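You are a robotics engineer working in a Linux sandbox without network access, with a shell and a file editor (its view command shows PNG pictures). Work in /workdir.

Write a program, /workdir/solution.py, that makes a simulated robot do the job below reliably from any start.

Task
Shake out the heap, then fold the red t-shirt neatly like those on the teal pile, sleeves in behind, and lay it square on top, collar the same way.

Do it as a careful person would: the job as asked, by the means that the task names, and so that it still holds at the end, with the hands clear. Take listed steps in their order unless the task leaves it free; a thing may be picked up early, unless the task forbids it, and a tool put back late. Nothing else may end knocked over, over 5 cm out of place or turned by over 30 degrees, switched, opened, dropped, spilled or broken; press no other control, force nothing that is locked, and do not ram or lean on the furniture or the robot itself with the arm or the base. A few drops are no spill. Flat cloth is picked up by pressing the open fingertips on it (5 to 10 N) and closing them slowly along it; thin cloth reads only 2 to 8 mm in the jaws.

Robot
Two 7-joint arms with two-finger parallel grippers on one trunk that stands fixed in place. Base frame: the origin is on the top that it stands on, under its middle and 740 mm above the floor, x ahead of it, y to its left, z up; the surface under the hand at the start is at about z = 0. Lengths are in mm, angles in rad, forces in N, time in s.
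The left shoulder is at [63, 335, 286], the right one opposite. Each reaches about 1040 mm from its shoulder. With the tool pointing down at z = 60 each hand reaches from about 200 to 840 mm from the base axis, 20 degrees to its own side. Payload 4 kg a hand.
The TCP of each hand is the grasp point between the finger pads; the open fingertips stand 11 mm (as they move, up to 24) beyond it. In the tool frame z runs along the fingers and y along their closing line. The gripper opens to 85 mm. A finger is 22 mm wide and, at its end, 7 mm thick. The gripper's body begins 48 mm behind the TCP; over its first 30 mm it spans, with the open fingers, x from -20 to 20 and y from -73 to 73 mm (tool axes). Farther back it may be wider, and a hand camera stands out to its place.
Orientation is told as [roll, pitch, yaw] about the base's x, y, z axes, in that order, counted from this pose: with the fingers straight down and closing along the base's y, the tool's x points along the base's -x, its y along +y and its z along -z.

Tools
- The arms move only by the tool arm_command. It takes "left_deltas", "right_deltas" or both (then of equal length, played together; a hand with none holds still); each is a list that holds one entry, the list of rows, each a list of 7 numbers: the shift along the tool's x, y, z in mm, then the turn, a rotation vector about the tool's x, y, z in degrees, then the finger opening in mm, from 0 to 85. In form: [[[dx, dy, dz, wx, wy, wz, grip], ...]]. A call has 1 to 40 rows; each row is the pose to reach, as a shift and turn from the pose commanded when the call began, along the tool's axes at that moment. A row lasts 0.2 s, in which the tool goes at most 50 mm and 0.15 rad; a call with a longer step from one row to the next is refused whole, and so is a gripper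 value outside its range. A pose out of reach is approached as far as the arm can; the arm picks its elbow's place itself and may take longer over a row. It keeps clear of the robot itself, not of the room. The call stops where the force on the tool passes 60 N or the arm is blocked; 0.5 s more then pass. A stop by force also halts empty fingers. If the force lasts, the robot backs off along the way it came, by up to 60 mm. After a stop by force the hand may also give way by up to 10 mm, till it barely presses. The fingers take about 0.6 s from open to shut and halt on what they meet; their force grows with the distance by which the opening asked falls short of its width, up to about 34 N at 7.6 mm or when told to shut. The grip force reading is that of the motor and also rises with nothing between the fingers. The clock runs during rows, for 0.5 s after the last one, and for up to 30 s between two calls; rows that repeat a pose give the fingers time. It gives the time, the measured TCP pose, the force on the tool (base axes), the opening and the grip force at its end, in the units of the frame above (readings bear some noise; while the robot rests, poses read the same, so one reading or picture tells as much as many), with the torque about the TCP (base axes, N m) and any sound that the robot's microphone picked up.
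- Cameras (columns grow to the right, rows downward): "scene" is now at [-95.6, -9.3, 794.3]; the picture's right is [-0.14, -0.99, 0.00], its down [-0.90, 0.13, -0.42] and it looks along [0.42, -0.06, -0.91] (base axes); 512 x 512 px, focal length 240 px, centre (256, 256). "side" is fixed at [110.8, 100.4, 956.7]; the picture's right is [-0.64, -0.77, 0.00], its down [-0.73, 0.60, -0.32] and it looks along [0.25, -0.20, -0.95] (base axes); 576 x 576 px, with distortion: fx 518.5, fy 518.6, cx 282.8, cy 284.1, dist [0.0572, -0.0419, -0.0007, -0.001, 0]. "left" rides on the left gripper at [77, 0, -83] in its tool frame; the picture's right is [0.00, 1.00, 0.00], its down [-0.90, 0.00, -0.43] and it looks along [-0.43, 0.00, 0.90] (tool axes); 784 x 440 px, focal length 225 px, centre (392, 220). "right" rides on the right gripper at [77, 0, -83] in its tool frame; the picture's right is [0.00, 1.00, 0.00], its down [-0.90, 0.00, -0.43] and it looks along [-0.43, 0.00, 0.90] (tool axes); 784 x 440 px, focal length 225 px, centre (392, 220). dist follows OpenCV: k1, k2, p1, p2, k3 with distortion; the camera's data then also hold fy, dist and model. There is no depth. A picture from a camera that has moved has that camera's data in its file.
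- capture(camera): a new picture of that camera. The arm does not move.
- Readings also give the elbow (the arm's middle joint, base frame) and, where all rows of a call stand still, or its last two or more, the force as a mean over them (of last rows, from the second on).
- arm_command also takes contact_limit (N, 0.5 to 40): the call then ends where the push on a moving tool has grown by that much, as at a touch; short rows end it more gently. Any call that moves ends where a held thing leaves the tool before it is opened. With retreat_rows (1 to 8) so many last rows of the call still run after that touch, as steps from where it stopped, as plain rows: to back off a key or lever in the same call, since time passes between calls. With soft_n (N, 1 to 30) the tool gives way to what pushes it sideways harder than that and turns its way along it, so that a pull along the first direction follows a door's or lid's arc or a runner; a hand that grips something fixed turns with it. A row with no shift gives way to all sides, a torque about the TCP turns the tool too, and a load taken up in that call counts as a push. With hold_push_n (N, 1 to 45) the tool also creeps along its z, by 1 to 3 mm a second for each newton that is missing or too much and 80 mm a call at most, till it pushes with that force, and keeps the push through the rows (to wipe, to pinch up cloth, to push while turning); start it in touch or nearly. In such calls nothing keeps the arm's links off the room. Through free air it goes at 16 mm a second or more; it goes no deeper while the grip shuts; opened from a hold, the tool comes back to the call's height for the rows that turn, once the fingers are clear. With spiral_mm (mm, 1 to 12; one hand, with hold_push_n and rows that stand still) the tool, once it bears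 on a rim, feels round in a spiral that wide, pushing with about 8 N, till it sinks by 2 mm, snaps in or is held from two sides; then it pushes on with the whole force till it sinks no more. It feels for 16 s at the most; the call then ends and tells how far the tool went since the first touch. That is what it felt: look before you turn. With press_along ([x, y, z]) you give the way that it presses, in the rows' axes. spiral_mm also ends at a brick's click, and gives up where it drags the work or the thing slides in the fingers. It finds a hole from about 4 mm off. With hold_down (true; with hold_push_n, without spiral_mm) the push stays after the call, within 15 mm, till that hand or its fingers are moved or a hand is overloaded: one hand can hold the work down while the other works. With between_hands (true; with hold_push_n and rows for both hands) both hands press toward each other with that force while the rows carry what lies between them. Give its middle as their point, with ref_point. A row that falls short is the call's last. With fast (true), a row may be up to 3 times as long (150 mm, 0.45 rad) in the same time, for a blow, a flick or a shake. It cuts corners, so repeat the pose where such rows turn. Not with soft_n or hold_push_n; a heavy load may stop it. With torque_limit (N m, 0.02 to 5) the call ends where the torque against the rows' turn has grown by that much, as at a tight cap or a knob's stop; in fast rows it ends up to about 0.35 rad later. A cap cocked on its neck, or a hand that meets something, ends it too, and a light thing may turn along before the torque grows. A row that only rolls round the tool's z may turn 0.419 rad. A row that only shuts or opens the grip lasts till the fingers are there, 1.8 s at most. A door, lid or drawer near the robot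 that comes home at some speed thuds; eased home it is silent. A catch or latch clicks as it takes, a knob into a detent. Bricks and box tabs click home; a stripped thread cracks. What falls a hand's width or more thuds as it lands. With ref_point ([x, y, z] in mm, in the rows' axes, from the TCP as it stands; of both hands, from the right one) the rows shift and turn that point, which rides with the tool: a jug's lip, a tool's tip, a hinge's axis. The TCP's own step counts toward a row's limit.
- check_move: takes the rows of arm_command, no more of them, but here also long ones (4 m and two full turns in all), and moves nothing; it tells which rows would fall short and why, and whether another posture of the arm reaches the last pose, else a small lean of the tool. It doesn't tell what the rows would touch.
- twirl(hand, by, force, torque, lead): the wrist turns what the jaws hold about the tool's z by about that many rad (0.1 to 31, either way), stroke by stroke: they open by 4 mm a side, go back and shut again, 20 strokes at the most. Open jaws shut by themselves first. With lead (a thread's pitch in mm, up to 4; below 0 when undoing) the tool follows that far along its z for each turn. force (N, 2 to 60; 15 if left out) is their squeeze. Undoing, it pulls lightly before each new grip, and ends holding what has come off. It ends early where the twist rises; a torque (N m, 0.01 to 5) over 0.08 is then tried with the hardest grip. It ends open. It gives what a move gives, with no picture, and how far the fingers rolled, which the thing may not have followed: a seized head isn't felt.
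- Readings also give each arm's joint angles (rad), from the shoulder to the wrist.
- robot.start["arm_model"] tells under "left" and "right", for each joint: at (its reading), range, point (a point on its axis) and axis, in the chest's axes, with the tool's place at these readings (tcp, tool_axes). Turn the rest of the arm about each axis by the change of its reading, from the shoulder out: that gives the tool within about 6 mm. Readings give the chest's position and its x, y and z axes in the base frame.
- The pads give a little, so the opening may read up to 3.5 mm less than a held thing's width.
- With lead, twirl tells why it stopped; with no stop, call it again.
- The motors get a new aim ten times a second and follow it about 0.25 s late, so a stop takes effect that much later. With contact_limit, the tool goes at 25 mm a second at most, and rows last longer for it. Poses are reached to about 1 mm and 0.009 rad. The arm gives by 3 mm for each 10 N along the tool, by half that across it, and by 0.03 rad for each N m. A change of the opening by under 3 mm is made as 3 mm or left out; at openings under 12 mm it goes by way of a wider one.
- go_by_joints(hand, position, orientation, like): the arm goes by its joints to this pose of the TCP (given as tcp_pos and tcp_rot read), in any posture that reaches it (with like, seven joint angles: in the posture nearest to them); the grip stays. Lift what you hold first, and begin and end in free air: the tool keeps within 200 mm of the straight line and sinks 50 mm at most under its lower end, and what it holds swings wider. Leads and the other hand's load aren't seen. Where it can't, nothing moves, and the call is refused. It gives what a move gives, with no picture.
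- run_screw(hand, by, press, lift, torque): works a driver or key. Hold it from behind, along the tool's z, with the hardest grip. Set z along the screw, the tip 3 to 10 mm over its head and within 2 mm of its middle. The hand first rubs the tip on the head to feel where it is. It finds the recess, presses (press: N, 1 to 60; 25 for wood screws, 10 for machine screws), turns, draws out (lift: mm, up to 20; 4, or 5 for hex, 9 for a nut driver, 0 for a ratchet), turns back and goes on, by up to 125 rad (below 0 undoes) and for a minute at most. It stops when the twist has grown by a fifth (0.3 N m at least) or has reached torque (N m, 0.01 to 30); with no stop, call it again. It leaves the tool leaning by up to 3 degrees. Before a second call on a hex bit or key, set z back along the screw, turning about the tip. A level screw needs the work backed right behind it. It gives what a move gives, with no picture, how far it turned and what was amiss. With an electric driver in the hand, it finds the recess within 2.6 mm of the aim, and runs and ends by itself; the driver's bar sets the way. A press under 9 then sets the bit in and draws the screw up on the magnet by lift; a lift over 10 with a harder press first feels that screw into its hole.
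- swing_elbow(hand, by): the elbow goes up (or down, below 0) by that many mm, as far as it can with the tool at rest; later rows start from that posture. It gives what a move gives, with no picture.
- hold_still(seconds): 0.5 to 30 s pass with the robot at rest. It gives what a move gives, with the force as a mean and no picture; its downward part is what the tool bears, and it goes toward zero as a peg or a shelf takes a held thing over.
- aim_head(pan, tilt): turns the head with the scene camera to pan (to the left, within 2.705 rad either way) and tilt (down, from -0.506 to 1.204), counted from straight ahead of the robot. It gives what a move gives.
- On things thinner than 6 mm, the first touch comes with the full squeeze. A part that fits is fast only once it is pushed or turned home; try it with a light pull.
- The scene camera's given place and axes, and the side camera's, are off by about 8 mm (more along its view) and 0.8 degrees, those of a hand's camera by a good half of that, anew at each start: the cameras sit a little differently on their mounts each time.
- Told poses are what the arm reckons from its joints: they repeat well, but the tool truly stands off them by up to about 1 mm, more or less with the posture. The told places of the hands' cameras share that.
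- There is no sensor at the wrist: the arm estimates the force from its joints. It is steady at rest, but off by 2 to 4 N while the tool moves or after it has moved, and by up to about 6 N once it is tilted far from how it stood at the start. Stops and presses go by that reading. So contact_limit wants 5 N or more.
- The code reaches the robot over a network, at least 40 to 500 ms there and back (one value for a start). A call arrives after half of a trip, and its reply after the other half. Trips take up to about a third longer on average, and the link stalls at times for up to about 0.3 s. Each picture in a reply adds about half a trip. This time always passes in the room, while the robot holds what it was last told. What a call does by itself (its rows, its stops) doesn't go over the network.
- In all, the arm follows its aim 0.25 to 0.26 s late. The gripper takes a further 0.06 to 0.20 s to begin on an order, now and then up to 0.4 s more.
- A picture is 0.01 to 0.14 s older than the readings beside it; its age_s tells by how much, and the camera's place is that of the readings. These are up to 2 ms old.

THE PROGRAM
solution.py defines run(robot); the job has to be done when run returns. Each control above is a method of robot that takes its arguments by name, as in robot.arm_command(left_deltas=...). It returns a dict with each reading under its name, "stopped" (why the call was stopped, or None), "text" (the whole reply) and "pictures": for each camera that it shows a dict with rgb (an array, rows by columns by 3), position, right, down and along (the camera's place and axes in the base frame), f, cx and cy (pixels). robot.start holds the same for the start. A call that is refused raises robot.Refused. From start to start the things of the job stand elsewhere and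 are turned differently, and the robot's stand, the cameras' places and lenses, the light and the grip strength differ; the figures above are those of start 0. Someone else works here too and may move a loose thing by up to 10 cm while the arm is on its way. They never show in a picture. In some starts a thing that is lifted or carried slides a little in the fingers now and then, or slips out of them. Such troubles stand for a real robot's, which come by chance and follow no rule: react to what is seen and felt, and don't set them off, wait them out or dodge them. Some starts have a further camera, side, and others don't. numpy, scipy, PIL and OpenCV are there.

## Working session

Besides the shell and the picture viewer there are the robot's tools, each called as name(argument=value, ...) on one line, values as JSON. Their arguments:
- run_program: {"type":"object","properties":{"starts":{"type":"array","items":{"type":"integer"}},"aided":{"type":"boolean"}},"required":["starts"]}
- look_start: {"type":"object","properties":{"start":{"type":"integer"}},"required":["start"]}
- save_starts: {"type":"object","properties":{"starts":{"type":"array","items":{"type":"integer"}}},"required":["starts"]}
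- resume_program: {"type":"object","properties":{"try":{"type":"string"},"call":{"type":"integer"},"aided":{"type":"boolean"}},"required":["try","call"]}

Start 0 reads:
clock: 0.0
left_tcp_pos: [543.1, 21.5, 320.4]
left_tcp_rot: [0.0, 0.0, 0.002]
left_wrist_force: [0.0, 0.0, 0.0]
left_torque: [0.0, 0.0, 0.0]
left_grip_width: 85.2
left_grasp_force: 0.0
left_joint angles: [0.497, 0.672, -0.164, 0.864, 0.101, 1.613, 2.519]
left_elbow: [292.0, 210.0, 615.8]
right_tcp_pos: [464.0, -438.9, 257.4]
right_tcp_rot: [0.0, 0.0, 0.0]
right_wrist_force: [0.0, 0.0, 0.0]
right_torque: [0.0, 0.0, 0.0]
right_grip_width: 85.2
right_grasp_force: 0.1
right_joint angles: [0.302, 0.365, 0.789, 1.674, -0.272, 1.216, -2.594]
right_elbow: [209.1, -291.0, 676.9]
chest position: [-0.0, -0.2, 285.9]
chest axes: [[1.0, 0.0, 0.0], [0.0, 1.0, 0.0], [0.0, 0.0, 1.0]]
head pan, tilt: [-0.143, 1.136]
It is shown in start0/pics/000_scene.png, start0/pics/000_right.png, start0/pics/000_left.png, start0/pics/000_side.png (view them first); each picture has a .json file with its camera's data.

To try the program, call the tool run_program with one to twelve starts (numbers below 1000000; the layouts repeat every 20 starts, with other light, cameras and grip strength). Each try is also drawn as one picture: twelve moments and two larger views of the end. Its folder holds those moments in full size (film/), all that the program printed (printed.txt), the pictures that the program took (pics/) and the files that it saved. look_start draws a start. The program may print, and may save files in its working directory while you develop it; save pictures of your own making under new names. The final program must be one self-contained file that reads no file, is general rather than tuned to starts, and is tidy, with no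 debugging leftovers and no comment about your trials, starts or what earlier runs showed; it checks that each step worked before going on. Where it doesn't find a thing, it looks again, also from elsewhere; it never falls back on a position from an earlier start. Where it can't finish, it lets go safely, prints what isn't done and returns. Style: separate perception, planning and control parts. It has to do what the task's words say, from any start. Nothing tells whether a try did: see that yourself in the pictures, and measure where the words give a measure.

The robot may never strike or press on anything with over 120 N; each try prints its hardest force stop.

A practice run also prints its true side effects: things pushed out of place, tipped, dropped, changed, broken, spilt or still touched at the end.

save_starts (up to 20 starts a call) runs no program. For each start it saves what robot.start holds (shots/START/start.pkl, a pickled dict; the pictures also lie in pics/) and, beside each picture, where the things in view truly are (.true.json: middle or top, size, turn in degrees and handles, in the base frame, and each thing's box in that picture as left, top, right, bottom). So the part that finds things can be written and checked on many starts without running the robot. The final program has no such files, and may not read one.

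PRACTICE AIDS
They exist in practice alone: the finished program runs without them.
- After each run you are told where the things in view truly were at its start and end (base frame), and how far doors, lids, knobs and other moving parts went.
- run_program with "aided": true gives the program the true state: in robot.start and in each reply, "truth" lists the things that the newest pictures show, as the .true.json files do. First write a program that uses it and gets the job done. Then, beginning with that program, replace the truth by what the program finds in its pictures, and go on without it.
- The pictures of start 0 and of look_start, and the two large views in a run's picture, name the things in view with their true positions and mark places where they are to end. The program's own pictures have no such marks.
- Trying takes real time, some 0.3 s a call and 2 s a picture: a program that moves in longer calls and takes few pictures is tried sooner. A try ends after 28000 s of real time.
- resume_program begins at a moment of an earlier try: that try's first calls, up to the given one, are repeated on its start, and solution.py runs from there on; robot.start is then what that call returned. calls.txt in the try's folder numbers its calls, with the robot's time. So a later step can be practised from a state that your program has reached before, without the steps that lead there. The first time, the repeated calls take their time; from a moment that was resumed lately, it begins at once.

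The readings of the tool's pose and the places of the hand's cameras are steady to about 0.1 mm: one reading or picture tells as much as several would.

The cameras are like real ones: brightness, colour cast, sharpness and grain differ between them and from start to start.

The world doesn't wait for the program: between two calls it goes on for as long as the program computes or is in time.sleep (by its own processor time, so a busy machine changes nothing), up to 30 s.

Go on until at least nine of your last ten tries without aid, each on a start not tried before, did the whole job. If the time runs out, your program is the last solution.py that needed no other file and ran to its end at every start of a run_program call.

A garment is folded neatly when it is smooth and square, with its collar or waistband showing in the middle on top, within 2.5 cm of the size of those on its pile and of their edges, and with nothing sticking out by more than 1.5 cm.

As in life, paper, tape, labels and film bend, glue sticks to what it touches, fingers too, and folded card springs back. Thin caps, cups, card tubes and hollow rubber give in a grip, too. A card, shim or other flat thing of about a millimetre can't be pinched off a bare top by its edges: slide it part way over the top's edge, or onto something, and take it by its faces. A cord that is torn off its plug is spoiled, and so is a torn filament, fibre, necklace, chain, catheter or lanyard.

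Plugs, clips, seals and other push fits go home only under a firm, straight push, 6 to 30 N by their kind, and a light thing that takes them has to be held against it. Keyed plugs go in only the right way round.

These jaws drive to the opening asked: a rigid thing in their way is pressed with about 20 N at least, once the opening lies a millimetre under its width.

```bash
cd /workdir; ls -laR . | head -50; cat start0/pics/*.json; nproc; free -g; python3 -c "import sys; print(sys.version)"; pip list 2>/dev/null
```

```text
.:
total 16
drwxr-xr-x  4 agent agent 4096 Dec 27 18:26 .
drwxr-xr-x 22 root  root  4096 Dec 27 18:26 ..
drwxr-xr-x  2 agent agent 4096 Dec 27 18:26 pics
drwxr-xr-x  3 agent agent 4096 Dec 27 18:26 start0

./pics:
total 8
drwxr-xr-x 2 agent agent 4096 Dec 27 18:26 .
drwxr-xr-x 4 agent agent 4096 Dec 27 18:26 ..

./start0:
total 12
drwxr-xr-x 3 agent agent 4096 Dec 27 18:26 .
drwxr-xr-x 4 agent agent 4096 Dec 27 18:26 ..
drwxr-xr-x 2 agent agent 4096 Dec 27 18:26 pics

./start0/pics:
total 1696
drwxr-xr-x 2 agent agent   4096 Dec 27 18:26 .
drwxr-xr-x 3 agent agent   4096 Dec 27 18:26 ..
-rw-r--r-- 1 agent agent    191 Jan  1  1970 000_left.json
-rw-r--r-- 1 agent agent 464747 Jan  1  1970 000_left.png
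-rw-r--r-- 1 agent agent    192 Jan  1  1970 000_right.json
-rw-r--r-- 1 agent agent 387035 Jan  1  1970 000_right.png
-rw-r--r-- 1 agent agent    194 Jan  1  1970 000_scene.json
-rw-r--r-- 1 agent agent 365893 Jan  1  1970 000_scene.png
-rw-r--r-- 1 agent agent    274 Jan  1  1970 000_side.json
-rw-r--r-- 1 agent agent 487177 Jan  1  1970 000_side.png
{"position": [466.1, 20.9, 404.0], "right": [-0.0007, 1.0, 0.0002], "down": [0.9025, 0.0006, 0.4307], "along": [0.4307, 0.0005, -0.9025], "f": 224.8, "cx": 392.0, "cy": 220.0, "age_s": 0.027}{"position": [386.7, -440.4, 339.1], "right": [0.0001, 1.0, -0.0001], "down": [0.9025, -0.0, 0.4306], "along": [0.4306, -0.0001, -0.9025], "f": 224.8, "cx": 392.0, "cy": 220.0, "age_s": 0.044}{"position": [-95.6, -9.3, 794.3], "right": [-0.143, -0.9897, 0.0], "down": [-0.8975, 0.1296, -0.4216], "along": [0.4173, -0.0603, -0.9068], "f": 239.8, "cx": 256.0, "cy": 256.0, "age_s": 0.035}{"position": [110.8, 100.4, 956.7], "right": [-0.6354, -0.7722, 0.0], "down": [-0.7323, 0.6025, -0.3175], "along": [0.2451, -0.2017, -0.9483], "f": 518.5, "cx": 282.8, "cy": 284.1, "fy": 518.6, "dist": [0.0572, -0.0419, -0.0007, -0.001, 0], "model": "radial", "age_s": 0.04}2
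               total        used        free      shared  buff/cache   available
Mem:               3           0           3           0           0           3
Swap:              0           0           0
3.13.15 (main, Aug  5 2026, 12:25:43) [GCC 15.3.0]
```

View /workdir/start0/pics/000_scene.png

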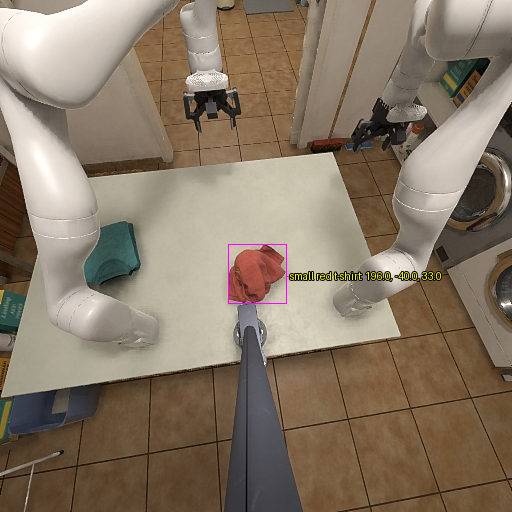

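View /workdir/start0/pics/000_side.png

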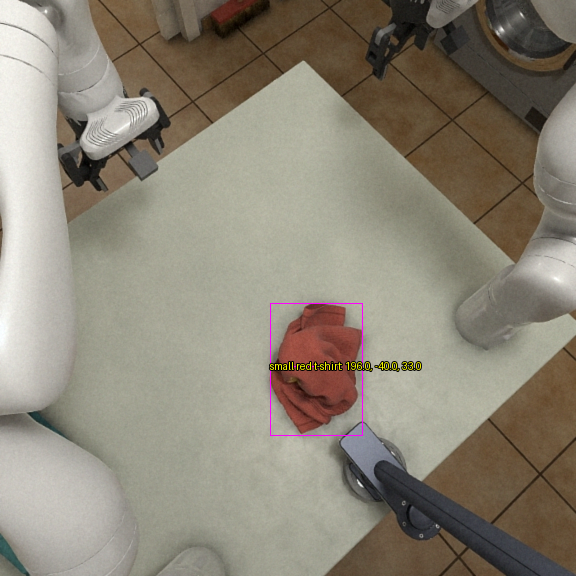

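View /workdir/start0/pics/000_left.png

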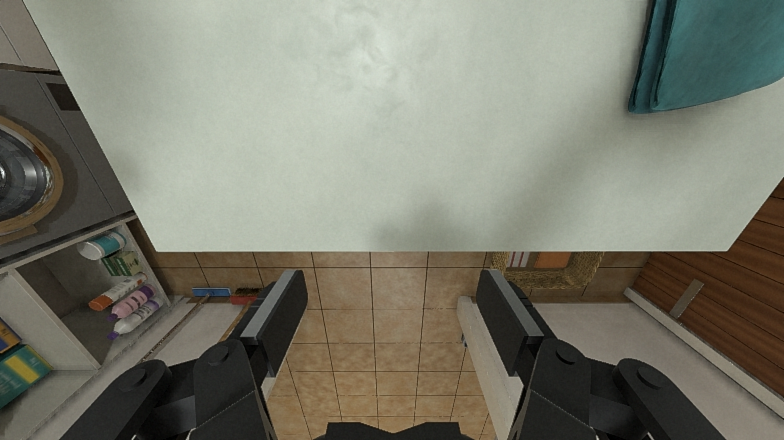

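View /workdir/start0/pics/000_right.png

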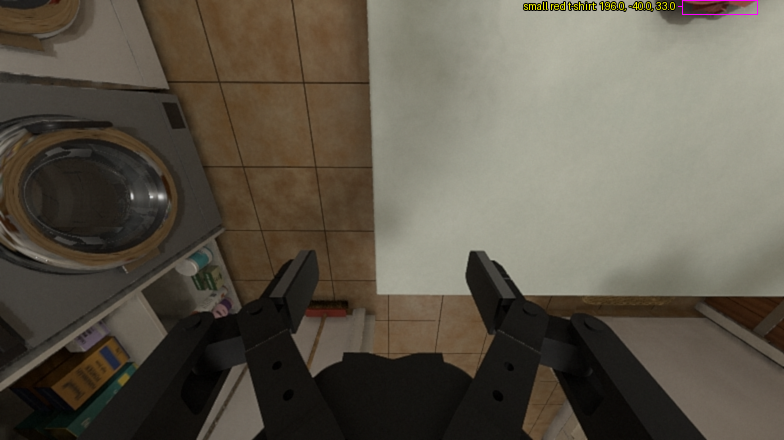

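save_starts(starts=[0,1,2,3,4,5,6,7,8,9,10,11,12,13,14,15,16,17,18,19])

```text
shots/0: start.pkl, pics/000_scene.true.json, pics/000_right.true.json, pics/000_left.true.json, pics/000_side.true.json
shots/1: start.pkl, pics/000_scene.true.json, pics/000_right.true.json, pics/000_left.true.json, pics/000_side.true.json
shots/2: start.pkl, pics/000_scene.true.json, pics/000_right.true.json, pics/000_left.true.json, pics/000_side.true.json
shots/3: start.pkl, pics/000_scene.true.json, pics/000_right.true.json, pics/000_left.true.json, pics/000_side.true.json
shots/4: start.pkl, pics/000_scene.true.json, pics/000_right.true.json, pics/000_left.true.json, pics/000_side.true.json
shots/5: start.pkl, pics/000_scene.true.json, pics/000_right.true.json, pics/000_left.true.json, pics/000_side.true.json
shots/6: start.pkl, pics/000_scene.true.json, pics/000_right.true.json, pics/000_left.true.json, pics/000_side.true.json
shots/7: start.pkl, pics/000_scene.true.json, pics/000_right.true.json, pics/000_left.true.json, pics/000_side.true.json
shots/8: start.pkl, pics/000_scene.true.json, pics/000_right.true.json, pics/000_left.true.json, pics/000_side.true.json
shots/9: start.pkl, pics/000_scene.true.json, pics/000_right.true.json, pics/000_left.true.json, pics/000_side.true.json
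shots/10: start.pkl, pics/000_scene.true.json, pics/000_right.true.json, pics/000_left.true.json, pics/000_side.true.json
shots/11: start.pkl, pics/000_scene.true.json, pics/000_right.true.json, pics/000_left.true.json, pics/000_side.true.json
shots/12: start.pkl, pics/000_scene.true.json, pics/000_right.true.json, pics/000_left.true.json, pics/000_side.true.json
shots/13: start.pkl, pics/000_scene.true.json, pics/000_right.true.json, pics/000_left.true.json, pics/000_side.true.json
shots/14: start.pkl, pics/000_scene.true.json, pics/000_right.true.json, pics/000_left.true.json, pics/000_side.true.json
shots/15: start.pkl, pics/000_scene.true.json, pics/000_right.true.json, pics/000_left.true.json, pics/000_side.true.json
shots/16: start.pkl, pics/000_scene.true.json, pics/000_right.true.json, pics/000_left.true.json, pics/000_side.true.json
shots/17: start.pkl, pics/000_scene.true.json, pics/000_right.true.json, pics/000_left.true.json, pics/000_side.true.json
shots/18: start.pkl, pics/000_scene.true.json, pics/000_right.true.json, pics/000_left.true.json, pics/000_side.true.json
shots/19: start.pkl, pics/000_scene.true.json, pics/000_right.true.json, pics/000_left.true.json, pics/000_side.true.json
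```

look_start(start=1)

```text
clock: 0.0
left_tcp_pos: [493.9, 415.4, 250.4]
left_tcp_rot: [0.0, -0.002, 0.0]
left_wrist_force: [0.0, 0.0, 0.0]
left_torque: [0.0, 0.0, 0.0]
left_grip_width: 85.2
left_grasp_force: 0.0
left_joint angles: [0.557, 0.576, 1.216, 1.62, -0.553, 1.339, -2.403]
left_elbow: [264.0, 214.0, 635.0]
right_tcp_pos: [445.0, -116.6, 278.5]
right_tcp_rot: [0.002, -0.004, -0.002]
right_wrist_force: [0.0, 0.0, 0.0]
right_torque: [0.0, 0.0, 0.0]
right_grip_width: 85.2
right_grasp_force: 0.0
right_joint angles: [0.108, 0.398, -0.576, 1.524, 0.222, 1.283, 2.429]
right_elbow: [218.9, -319.0, 675.1]
chest position: [0.1, 0.1, 285.7]
chest axes: [[1.0, 0.0, 0.0], [0.0, 1.0, 0.0], [0.0, 0.0, 1.0]]
head pan, tilt: [0.199, 0.84]
pictures: runs/002_start1/pics/000_scene.png, runs/002_start1/pics/000_right.png, runs/002_start1/pics/000_left.png, runs/002_start1/pics/000_side.png
```

```bash
cd /workdir; mkdir -p tmp; python3 -c "
import pickle,numpy as np,cv2
ims=[]
for i in range(20):
    s=pickle.load(open(f'shots/{i}/start.pkl','rb'))
    im=s['pictures']['scene']['rgb'][:,:,::-1].copy()
    cv2.putText(im,str(i),(5,30),0,1,(0,255,255),2)
    ims.append(im)
    print(i,list(s['pictures']),s['pictures']['scene']['position'],s['pictures']['scene']['f'],s['pictures']['left']['f'], s['left_tcp_pos'],s['right_tcp_pos'],s['chest position'] if 'chest position' in s else None)
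for k in range(0,20,12):
    a=ims[k:k+12]
    while len(a)<12: a.append(a[0]*0)
    cv2.imwrite(f'tmp/m{k}.jpg',np.vstack([np.hstack(a[r*4:r*4+4]) for r in range(3)]))
"; for i in $(seq 0 19); do cat shots/$i/pics/000_scene.true.json; echo; done
```

```text
0 ['scene', 'right', 'left', 'side'] [-95.6  -9.3 794.3] 239.8 224.8 [543.1, 21.5, 320.4] [464.0, -438.9, 257.4] [-0.0, -0.2, 285.9]
1 ['scene', 'right', 'left', 'side'] [-75.9  16.9 816.7] 264.4 224.8 [493.9, 415.4, 250.4] [445.0, -116.6, 278.5] [0.1, 0.1, 285.7]
2 ['scene', 'right', 'left', 'side'] [-91.3   7.3 797.7] 199.6 224.8 [530.2, 509.1, 254.0] [376.5, -4.1, 269.3] [-0.0, -0.1, 286.0]
3 ['scene', 'right', 'left', 'side'] [-104.4  -21.9  790.2] 235.9 224.8 [368.6, 74.8, 324.4] [457.9, -395.0, 294.5] [-0.0, 0.0, 285.7]
4 ['scene', 'right', 'left', 'side'] [-89.2 -19.6 801.8] 217.2 224.8 [449.2, 99.4, 271.7] [444.4, -313.4, 256.9] [0.1, -0.0, 285.7]
5 ['scene', 'right', 'left', 'side'] [-100.5   -5.3  790.2] 260.7 224.8 [455.2, 66.4, 273.2] [433.8, -327.2, 266.7] [0.0, 0.0, 285.8]
6 ['scene', 'right', 'left', 'side'] [-102.4  -15.8  790.2] 249.1 224.8 [458.1, 42.2, 262.0] [447.5, -409.1, 287.2] [-0.3, 0.1, 285.7]
7 ['scene', 'right', 'left', 'side'] [-97.1  -7.4 792.9] 258.0 224.8 [536.5, 86.7, 281.3] [472.6, -412.1, 260.3] [-0.1, -0.0, 285.9]
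8 ['scene', 'right', 'left', 'side'] [-91.4  17.5 799.3] 235.3 224.8 [464.8, 592.4, 254.7] [375.5, -22.5, 342.8] [0.1, 0.1, 285.7]
9 ['scene', 'right', 'left', 'side'] [-100.4   -3.4  790.3] 251.3 224.8 [459.1, 291.5, 291.0] [450.2, -93.1, 289.5] [-0.0, 0.1, 285.8]
10 ['scene', 'right', 'left', 'side'] [-106.9  -27.3  790.2] 212.9 224.8 [451.5, 87.3, 287.4] [439.1, -320.2, 310.9] [-0.1, 0.1, 285.9]
11 ['scene', 'right', 'left', 'side'] [-107.6   28.6  790.2] 209.8 224.8 [477.6, 610.8, 254.9] [373.1, 44.9, 305.5] [0.1, 0.2, 286.0]
12 ['scene', 'right', 'left', 'side'] [-8.930e+01 -5.000e-01  7.992e+02] 197.7 224.8 [366.3, 84.8, 341.3] [438.3, -401.9, 252.1] [0.2, -0.2, 285.8]
13 ['scene', 'right', 'left', 'side'] [-92.5  -0.9 796.3] 238.2 224.8 [407.1, 214.2, 314.3] [429.8, -164.3, 315.6] [-0.0, -0.0, 285.7]
14 ['scene', 'right', 'left', 'side'] [-9.52e+01  1.00e-01  7.94e+02] 251.7 224.8 [375.3, 18.8, 261.7] [404.9, -362.7, 350.6] [-0.1, -0.2, 285.8]
15 ['scene', 'right', 'left', 'side'] [-95.9  -7.5 793.8] 218.7 224.8 [542.6, 31.0, 346.0] [426.4, -409.4, 318.3] [-0.2, -0.1, 285.7]
16 ['scene', 'right', 'left', 'side'] [-103.5  -19.5  790.2] 206.7 224.8 [537.1, 85.7, 308.5] [433.6, -328.2, 260.5] [0.1, 0.0, 285.9]
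17 ['scene', 'right', 'left', 'side'] [-100.4   -2.6  790.2] 222.3 224.8 [542.7, 28.9, 334.7] [417.3, -348.7, 337.9] [0.1, 0.1, 285.8]
18 ['scene', 'right', 'left', 'side'] [-100.5   -5.5  790.2] 233.4 224.8 [542.0, 38.9, 289.0] [504.5, -445.0, 327.0] [0.0, -0.1, 285.7]
19 ['scene', 'right', 'left', 'side'] [-101.2  -10.3  790.2] 241.7 224.8 [448.4, 100.3, 282.7] [348.2, -300.2, 345.3] [-0.1, 0.0, 285.9]
{"time_s": 0.0, "things": [{"name": "small red t-shirt", "centre": [196.0, -40.0, 33.0], "corners": [[142.0, 56.0, 6.0], [99.0, -28.0, 8.0], [240.0, -154.0, 9.0], [282.0, -101.0, 42.0]], "top_z": 109.0, "own_corners": [[121.0, -44.0, 2.0], [182.0, -39.0, 2.0], [236.0, -142.0, 1.0], [141.0, 30.0, 1.0]], "lies_open": 0.19, "neck": [279.0, -53.0, 9.0], "box": [228, 244, 286, 303]}]}
{"time_s": 0.0, "things": [{"name": "small red t-shirt", "centre": [454.0, 90.0, 33.0], "corners": [[508.0, -6.0, 6.0], [551.0, 78.0, 8.0], [410.0, 204.0, 9.0], [368.0, 151.0, 42.0]], "top_z": 109.0, "own_corners": [[529.0, 94.0, 2.0], [468.0, 89.0, 2.0], [414.0, 192.0, 1.0], [509.0, 20.0, 1.0]], "lies_open": 0.19, "neck": [371.0, 103.0, 9.0], "box": [229, 274, 292, 321]}, {"name": "folded teal t-shirt", "centre": [298.0, -350.0, 31.0], "size": [189.0, 229.0, 21.0], "yaw": -110.0, "tilt": 0, "foot_top_z": [21.0, 42.0], "box": [364, 326, 438, 415]}, {"name": "folded teal t-shirt", "centre": [296.0, -344.0, 10.0], "size": [189.0, 229.0, 21.0], "yaw": -112.0, "tilt": 0, "foot_top_z": [-2.0, 22.0], "box": [359, 329, 421, 419]}]}
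{"time_s": 0.0, "things": [{"name": "small red t-shirt", "centre": [258.0, 102.0, 33.0], "corners": [[363.0, 72.0, 6.0], [334.0, 162.0, 8.0], [145.0, 151.0, 9.0], [153.0, 84.0, 42.0]], "top_z": 109.0, "own_corners": [[308.0, 158.0, 2.0], [268.0, 111.0, 2.0], [156.0, 146.0, 1.0], [345.0, 91.0, 1.0]], "lies_open": 0.19, "neck": [189.0, 52.0, 9.0], "box": [219, 242, 261, 291]}, {"name": "folded teal t-shirt", "centre": [449.0, -285.0, 31.0], "size": [189.0, 229.0, 21.0], "yaw": -29.0, "tilt": 0, "foot_top_z": [21.0, 42.0], "box": [305, 214, 361, 260]}, {"name": "folded teal t-shirt", "centre": [442.0, -281.0, 10.0], "size": [189.0, 229.0, 21.0], "yaw": -31.0, "tilt": 0, "foot_top_z": [-2.0, 22.0], "box": [305, 234, 360, 264]}]}
{"time_s": 0.0, "things": [{"name": "small red t-shirt", "centre": [184.0, -60.0, 33.0], "corners": [[140.0, 54.0, 9.0], [98.0, 1.0, 42.0], [238.0, -156.0, 6.0], [281.0, -72.0, 8.0]], "top_z": 109.0, "own_corners": [[259.0, -56.0, 2.0], [198.0, -61.0, 2.0], [144.0, 42.0, 1.0], [239.0, -130.0, 1.0]], "lies_open": 0.2, "neck": [101.0, -47.0, 9.0], "box": [205, 234, 260, 289]}]}
{"time_s": 0.0, "things": [{"name": "small red t-shirt", "centre": [196.0, -40.0, 33.0], "corners": [[142.0, 56.0, 6.0], [99.0, -28.0, 8.0], [240.0, -154.0, 9.0], [282.0, -101.0, 42.0]], "top_z": 109.0, "own_corners": [[121.0, -44.0, 2.0], [182.0, -39.0, 2.0], [236.0, -142.0, 1.0], [141.0, 30.0, 1.0]], "lies_open": 0.19, "neck": [279.0, -53.0, 9.0], "box": [217, 272, 269, 330]}, {"name": "folded teal t-shirt", "centre": [335.0, 443.0, 31.0], "size": [189.0, 229.0, 21.0], "yaw": 99.0, "tilt": 0, "foot_top_z": [21.0, 42.0], "box": [75, 267, 131, 332]}, {"name": "folded teal t-shirt", "centre": [335.0, 435.0, 10.0], "size": [189.0, 229.0, 21.0], "yaw": 96.0, "tilt": 0, "foot_top_z":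 [-2.0, 22.0], "box": [93, 268, 134, 331]}]}
{"time_s": 0.0, "things": [{"name": "small red t-shirt", "centre": [196.0, -40.0, 33.0], "corners": [[142.0, 56.0, 6.0], [99.0, -28.0, 8.0], [240.0, -154.0, 9.0], [282.0, -101.0, 42.0]], "top_z": 109.0, "own_corners": [[121.0, -44.0, 2.0], [182.0, -39.0, 2.0], [236.0, -142.0, 1.0], [141.0, 30.0, 1.0]], "lies_open": 0.19, "neck": [279.0, -53.0, 9.0], "box": [228, 229, 290, 290]}, {"name": "folded teal t-shirt", "centre": [343.0, 419.0, 31.0], "size": [189.0, 229.0, 21.0], "yaw": 72.0, "tilt": 0, "foot_top_z": [21.0, 42.0], "box": [78, 197, 150, 262]}, {"name": "folded teal t-shirt", "centre": [344.0, 414.0, 10.0], "size": [189.0, 229.0, 21.0], "yaw": 69.0, "tilt": 0, "foot_top_z": [-2.0, 22.0], "box": [92, 207, 155, 263]}]}
{"time_s": 0.0, "things": [{"name": "small red t-shirt", "centre": [184.0, -60.0, 33.0], "corners": [[140.0, 54.0, 9.0], [98.0, 1.0, 42.0], [238.0, -156.0, 6.0], [281.0, -72.0, 8.0]], "top_z": 109.0, "own_corners": [[259.0, -56.0, 2.0], [198.0, -61.0, 2.0], [144.0, 42.0, 1.0], [239.0, -130.0, 1.0]], "lies_open": 0.2, "neck": [101.0, -47.0, 9.0], "box": [207, 229, 266, 286]}]}
{"time_s": 0.0, "things": [{"name": "small red t-shirt", "centre": [196.0, -40.0, 33.0], "corners": [[142.0, 56.0, 6.0], [99.0, -28.0, 8.0], [240.0, -154.0, 9.0], [282.0, -101.0, 42.0]], "top_z": 109.0, "own_corners": [[121.0, -44.0, 2.0], [182.0, -39.0, 2.0], [236.0, -142.0, 1.0], [141.0, 30.0, 1.0]], "lies_open": 0.19, "neck": [279.0, -53.0, 9.0], "box": [228, 240, 290, 302]}, {"name": "folded teal t-shirt", "centre": [344.0, 374.0, 31.0], "size": [189.0, 229.0, 21.0], "yaw": 118.0, "tilt": 0, "foot_top_z": [21.0, 42.0], "box": [92, 208, 163, 277]}, {"name": "folded teal t-shirt", "centre": [348.0, 376.0, 10.0], "size": [189.0, 229.0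, 21.0], "yaw": 115.0, "tilt": 0, "foot_top_z": [-2.0, 22.0], "box": [114, 209, 165, 277]}]}
{"time_s": 0.0, "things": [{"name": "small red t-shirt", "centre": [258.0, 102.0, 33.0], "corners": [[363.0, 72.0, 6.0], [334.0, 162.0, 8.0], [145.0, 151.0, 9.0], [153.0, 84.0, 42.0]], "top_z": 109.0, "own_corners": [[308.0, 158.0, 2.0], [268.0, 111.0, 2.0], [156.0, 146.0, 1.0], [345.0, 91.0, 1.0]], "lies_open": 0.19, "neck": [189.0, 52.0, 9.0], "box": [227, 247, 277, 301]}, {"name": "folded teal t-shirt", "centre": [459.0, -317.0, 31.0], "size": [189.0, 229.0, 21.0], "yaw": -26.0, "tilt": 0, "foot_top_z": [21.0, 42.0], "box": [341, 223, 409, 280]}]}
{"time_s": 0.0, "things": [{"name": "small red t-shirt", "centre": [252.0, 54.0, 33.0], "corners": [[364.0, 4.0, 9.0], [356.0, 71.0, 42.0], [146.0, 83.0, 6.0], [175.0, -6.0, 8.0]], "top_z": 109.0, "own_corners": [[201.0, -2.0, 2.0], [241.0, 45.0, 2.0], [353.0, 10.0, 1.0], [164.0, 64.0, 1.0]], "lies_open": 0.2, "neck": [320.0, 104.0, 9.0], "box": [209, 217, 257, 285]}, {"name": "folded teal t-shirt", "centre": [488.0, -411.0, 31.0], "size": [189.0, 229.0, 21.0], "yaw": -35.0, "tilt": 0, "foot_top_z": [21.0, 42.0], "box": [324, 154, 393, 209]}, {"name": "folded teal t-shirt", "centre": [481.0, -405.0, 10.0], "size": [189.0, 229.0, 21.0], "yaw": -37.0, "tilt": 0, "foot_top_z": [-2.0, 22.0], "box": [324, 181, 392, 214]}]}
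{"time_s": 0.0, "things": [{"name": "small red t-shirt", "centre": [196.0, -40.0, 33.0], "corners": [[142.0, 56.0, 6.0], [99.0, -28.0, 8.0], [240.0, -154.0, 9.0], [282.0, -101.0, 42.0]], "top_z": 109.0, "own_corners": [[121.0, -44.0, 2.0], [182.0, -39.0, 2.0], [236.0, -142.0, 1.0], [141.0, 30.0, 1.0]], "lies_open": 0.19, "neck": [279.0, -53.0, 9.0], "box": [199, 237, 247, 294]}, {"name": "folded teal t-shirt", "centre": [356.0, 338.0, 31.0], "size": [189.0, 229.0, 21.0], "yaw": 70.0, "tilt": 0, "foot_top_z": [21.0, 42.0], "box": [80, 243, 135, 303]}, {"name": "folded teal t-shirt", "centre": [358.0, 331.0, 10.0], "size": [189.0, 229.0, 21.0], "yaw": 67.0, "tilt": 0, "foot_top_z": [-2.0, 22.0], "box": [96, 244, 140, 302]}]}
{"time_s": 0.0, "things": [{"name": "small red t-shirt", "centre": [258.0, 102.0, 33.0], "corners": [[363.0, 72.0, 6.0], [334.0, 162.0, 8.0], [145.0, 151.0, 9.0], [153.0, 84.0, 42.0]], "top_z": 109.0, "own_corners": [[308.0, 158.0, 2.0], [268.0, 111.0, 2.0], [156.0, 146.0, 1.0], [345.0, 91.0, 1.0]], "lies_open": 0.19, "neck": [189.0, 52.0, 9.0], "box": [260, 220, 307, 264]}, {"name": "folded teal t-shirt", "centre": [440.0, -305.0, 31.0], "size": [189.0, 229.0, 21.0], "yaw": -33.0, "tilt": 0, "foot_top_z": [21.0, 42.0], "box": [368, 222, 434, 281]}]}
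{"time_s": 0.0, "things": [{"name": "small red t-shirt", "centre": [184.0, -60.0, 33.0], "corners": [[140.0, 54.0, 9.0], [98.0, 1.0, 42.0], [238.0, -156.0, 6.0], [281.0, -72.0, 8.0]], "top_z": 109.0, "own_corners": [[259.0, -56.0, 2.0], [198.0, -61.0, 2.0], [144.0, 42.0, 1.0], [239.0, -130.0, 1.0]], "lies_open": 0.2, "neck": [101.0, -47.0, 9.0], "box": [245, 272, 295, 316]}, {"name": "folded teal t-shirt", "centre": [351.0, 407.0, 31.0], "size": [189.0, 229.0, 21.0], "yaw": 118.0, "tilt": 0, "foot_top_z": [21.0, 42.0], "box": [145, 235, 193, 284]}]}
{"time_s": 0.0, "things": [{"name": "small red t-shirt", "centre": [466.0, 10.0, 33.0], "corners": [[510.0, -105.0, 9.0], [552.0, -51.0, 42.0], [412.0, 106.0, 6.0], [369.0, 21.0, 8.0]], "top_z": 109.0, "own_corners": [[391.0, 6.0, 2.0], [452.0, 11.0, 2.0], [506.0, -93.0, 1.0], [411.0, 80.0, 1.0]], "lies_open": 0.2, "neck": [549.0, -3.0, 9.0], "box": [227, 192, 280, 239]}, {"name": "folded teal t-shirt", "centre": [296.0, -418.0, 31.0], "size": [189.0, 229.0, 21.0], "yaw": -99.0, "tilt": 0, "foot_top_z": [21.0, 42.0], "box": [345, 224, 400, 281]}, {"name": "folded teal t-shirt", "centre": [294.0, -420.0, 10.0], "size": [189.0, 229.0, 21.0], "yaw": -101.0, "tilt": 0, "foot_top_z": [-2.0, 22.0], "box": [343, 230, 378, 284]}]}
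{"time_s": 0.0, "things": [{"name": "small red t-shirt", "centre": [184.0, -60.0, 33.0], "corners": [[140.0, 54.0, 9.0], [98.0, 1.0, 42.0], [238.0, -156.0, 6.0], [281.0, -72.0, 8.0]], "top_z": 109.0, "own_corners": [[259.0, -56.0, 2.0], [198.0, -61.0, 2.0], [144.0, 42.0, 1.0], [239.0, -130.0, 1.0]], "lies_open": 0.2, "neck": [101.0, -47.0, 9.0], "box": [239, 249, 301, 303]}, {"name": "folded teal t-shirt", "centre": [347.0, 346.0, 31.0], "size": [189.0, 229.0, 21.0], "yaw": 64.0, "tilt": 0, "foot_top_z": [21.0, 42.0], "box": [121, 200, 193, 263]}, {"name": "folded teal t-shirt", "centre": [349.0, 337.0, 10.0], "size": [189.0, 229.0, 21.0], "yaw": 61.0, "tilt": 0, "foot_top_z": [-2.0, 22.0], "box": [131, 218, 197, 264]}]}
{"time_s": 0.0, "things": [{"name": "small red t-shirt", "centre": [196.0, -40.0, 33.0], "corners": [[142.0, 56.0, 6.0], [99.0, -28.0, 8.0], [240.0, -154.0, 9.0], [282.0, -101.0, 42.0]], "top_z": 109.0, "own_corners": [[121.0, -44.0, 2.0], [182.0, -39.0, 2.0], [236.0, -142.0, 1.0], [141.0, 30.0, 1.0]], "lies_open": 0.19, "neck": [279.0, -53.0, 9.0], "box": [229, 245, 282, 298]}]}
{"time_s": 0.0, "things": [{"name": "small red t-shirt", "centre": [184.0, -60.0, 33.0], "corners": [[140.0, 54.0, 9.0], [98.0, 1.0, 42.0], [238.0, -156.0, 6.0], [281.0, -72.0, 8.0]], "top_z": 109.0, "own_corners": [[259.0, -56.0, 2.0], [198.0, -61.0, 2.0], [144.0, 42.0, 1.0], [239.0, -130.0, 1.0]], "lies_open": 0.2, "neck": [101.0, -47.0, 9.0], "box": [215, 235, 264, 284]}]}
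{"time_s": 0.0, "things": [{"name": "small red t-shirt", "centre": [196.0, -40.0, 33.0], "corners": [[142.0, 56.0, 6.0], [99.0, -28.0, 8.0], [240.0, -154.0, 9.0], [282.0, -101.0, 42.0]], "top_z": 109.0, "own_corners": [[121.0, -44.0, 2.0], [182.0, -39.0, 2.0], [236.0, -142.0, 1.0], [141.0, 30.0, 1.0]], "lies_open": 0.19, "neck": [279.0, -53.0, 9.0], "box": [240, 227, 296, 280]}]}
{"time_s": 0.0, "things": [{"name": "small red t-shirt", "centre": [184.0, -60.0, 33.0], "corners": [[140.0, 54.0, 9.0], [98.0, 1.0, 42.0], [238.0, -156.0, 6.0], [281.0, -72.0, 8.0]], "top_z": 109.0, "own_corners": [[259.0, -56.0, 2.0], [198.0, -61.0, 2.0], [144.0, 42.0, 1.0], [239.0, -130.0, 1.0]], "lies_open": 0.2, "neck": [101.0, -47.0, 9.0], "box": [231, 236, 287, 287]}]}
{"time_s": 0.0, "things": [{"name": "small red t-shirt", "centre": [196.0, -40.0, 33.0], "corners": [[142.0, 56.0, 6.0], [99.0, -28.0, 8.0], [240.0, -154.0, 9.0], [282.0, -101.0, 42.0]], "top_z": 109.0, "own_corners": [[121.0, -44.0, 2.0], [182.0, -39.0, 2.0], [236.0, -142.0, 1.0], [141.0, 30.0, 1.0]], "lies_open": 0.19, "neck": [279.0, -53.0, 9.0], "box": [222, 226, 280, 286]}, {"name": "folded teal t-shirt", "centre": [362.0, 350.0, 31.0], "size": [189.0, 229.0, 21.0], "yaw": 69.0, "tilt": 0, "foot_top_z": [21.0, 42.0], "box": [95, 199, 162, 261]}, {"name": "folded teal t-shirt", "centre": [363.0, 342.0, 10.0], "size": [189.0, 229.0, 21.0], "yaw": 66.0, "tilt": 0, "foot_top_z": [-2.0, 22.0], "box": [108, 208, 167, 261]}]}
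```

View /workdir/tmp/m0.jpg

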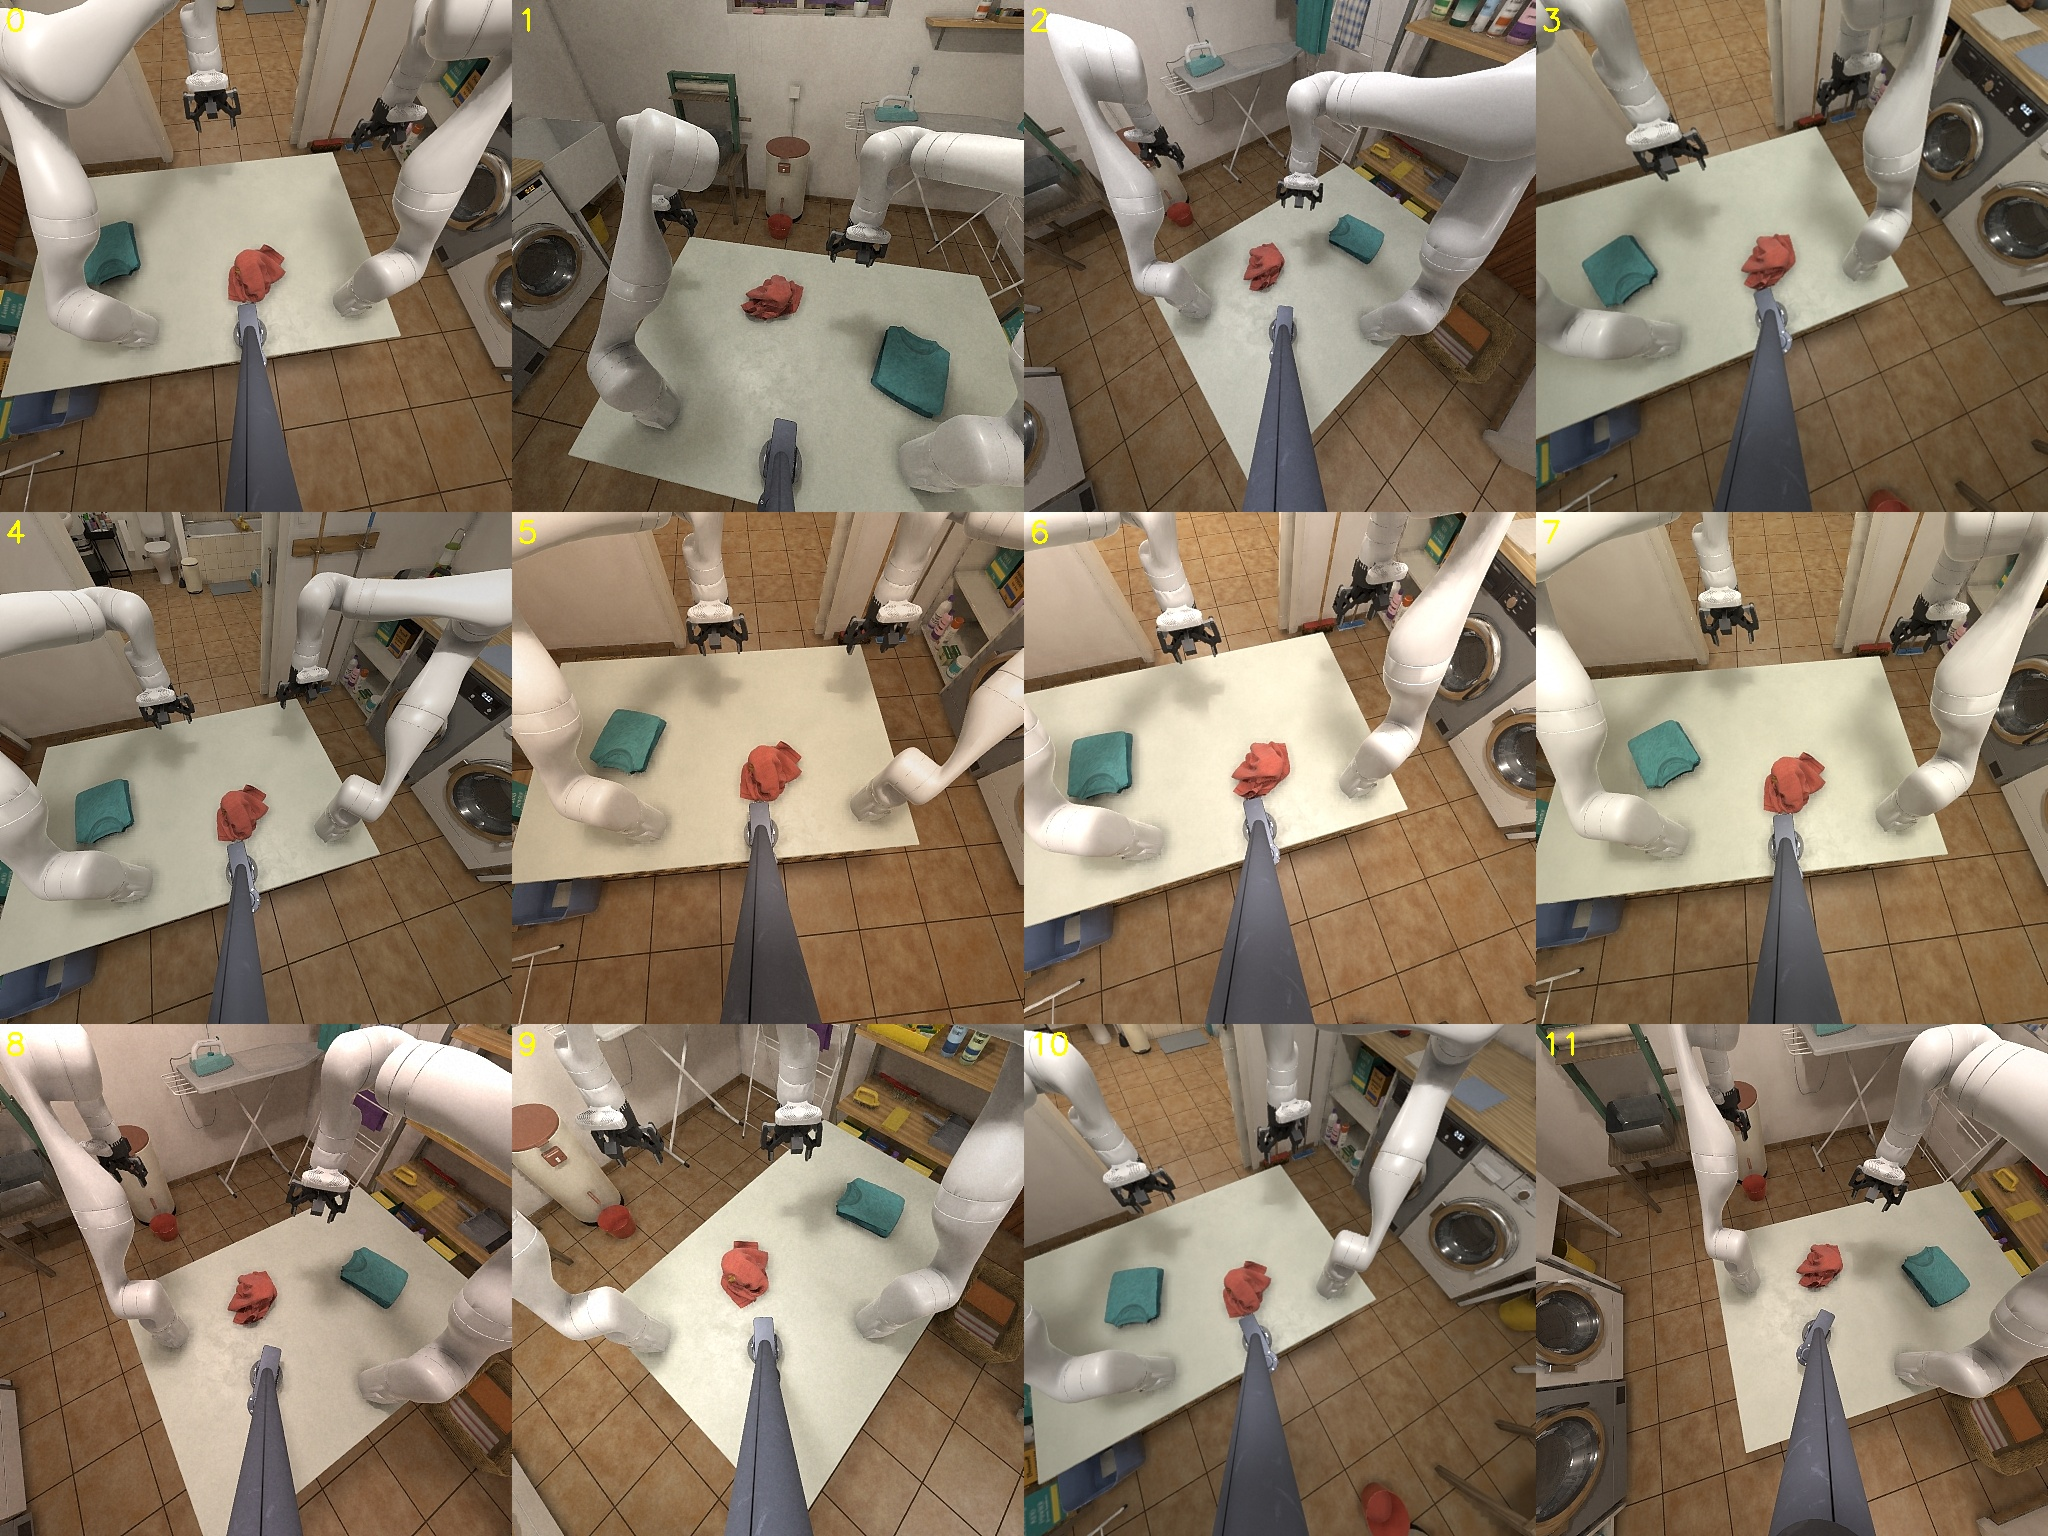

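View /workdir/runs/002_start1/pics/000_side.png

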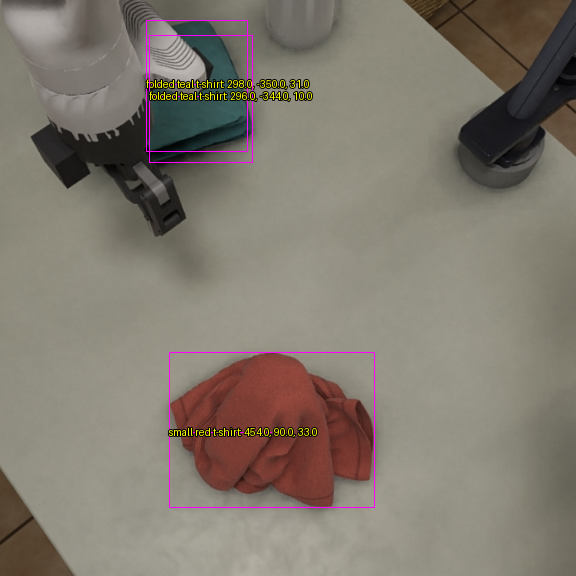

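```bash
cd /workdir; mkdir -p dev; cat > dev/util.py <<'EOF'
import pickle,numpy as np,cv2,json,glob,os
def project(p,P):
    d=np.asarray(P,float)-np.asarray(p['position'])
    x=d@np.asarray(p['right']);y=d@np.asarray(p['down']);z=d@np.asarray(p['along'])
    z=np.where(z>1e-6,z,np.nan)
    x=x/z;y=y/z
    if 'dist' in p:
        k1,k2,p1,p2,k3=p['dist'];r2=x*x+y*y;k=1+k1*r2+k2*r2*r2+k3*r2**3
        x,y=x*k+2*p1*x*y+p2*(r2+2*x*x),y*k+p1*(r2+2*y*y)+2*p2*x*y
    return np.stack([x*p['f']+p['cx'],y*p.get('fy',p['f'])+p['cy']],-1)
def ortho(p,x0,x1,y0,y1,res,z=0):
    xs=np.arange(x1,x0,-res);ys=np.arange(y1,y0,-res)
    X,Y=np.meshgrid(xs,ys,indexing='ij')
    uv=np.nan_to_num(project(p,np.stack([X,Y,np.full_like(X,z,dtype=float)],-1)),nan=-10).astype(np.float32)
    return cv2.remap(p['rgb'],uv[...,0]-.5,uv[...,1]-.5,cv2.INTER_CUBIC)
def load(f):
    p=json.load(open(f[:-4]+'.json'));p['rgb']=cv2.imread(f)[:,:,::-1].copy()
    for k in('position','right','down','along'):p[k]=np.array(p[k])
    return p
def tile(ims,n):
    h=max(i.shape[0] for i in ims);w=max(i.shape[1] for i in ims)
    ims=[cv2.copyMakeBorder(i,0,h-i.shape[0],0,w-i.shape[1],0) for i in ims]
    while len(ims)%n: ims.append(ims[0]*0)
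    return np.vstack([np.hstack(ims[r:r+n]) for r in range(0,len(ims),n)])
EOF
python3 -c "
import sys;sys.path.insert(0,'dev')
from util import *
ims=[]
for i in range(20):
    s=pickle.load(open(f'shots/{i}/start.pkl','rb'))
    im=ortho(s['pictures']['scene'],-400,1000,-1000,1000,4.)[:,:,::-1].copy()
    for x in range(-400,1000,200): cv2.line(im,(0,(1000-x)//4),(500,(1000-x)//4),(255,0,0) if x==0 else (90,90,90),1)
    for y in range(-1000,1000,200): cv2.line(im,((1000-y)//4,0),((1000-y)//4,400),(255,0,0) if y==0 else (90,90,90),1)
    cv2.putText(im,str(i),(5,30),0,1,(0,255,255),2)
    ims.append(im)
cv2.imwrite('tmp/o.jpg',tile(ims,4))
"
```

```text
(no output)
```

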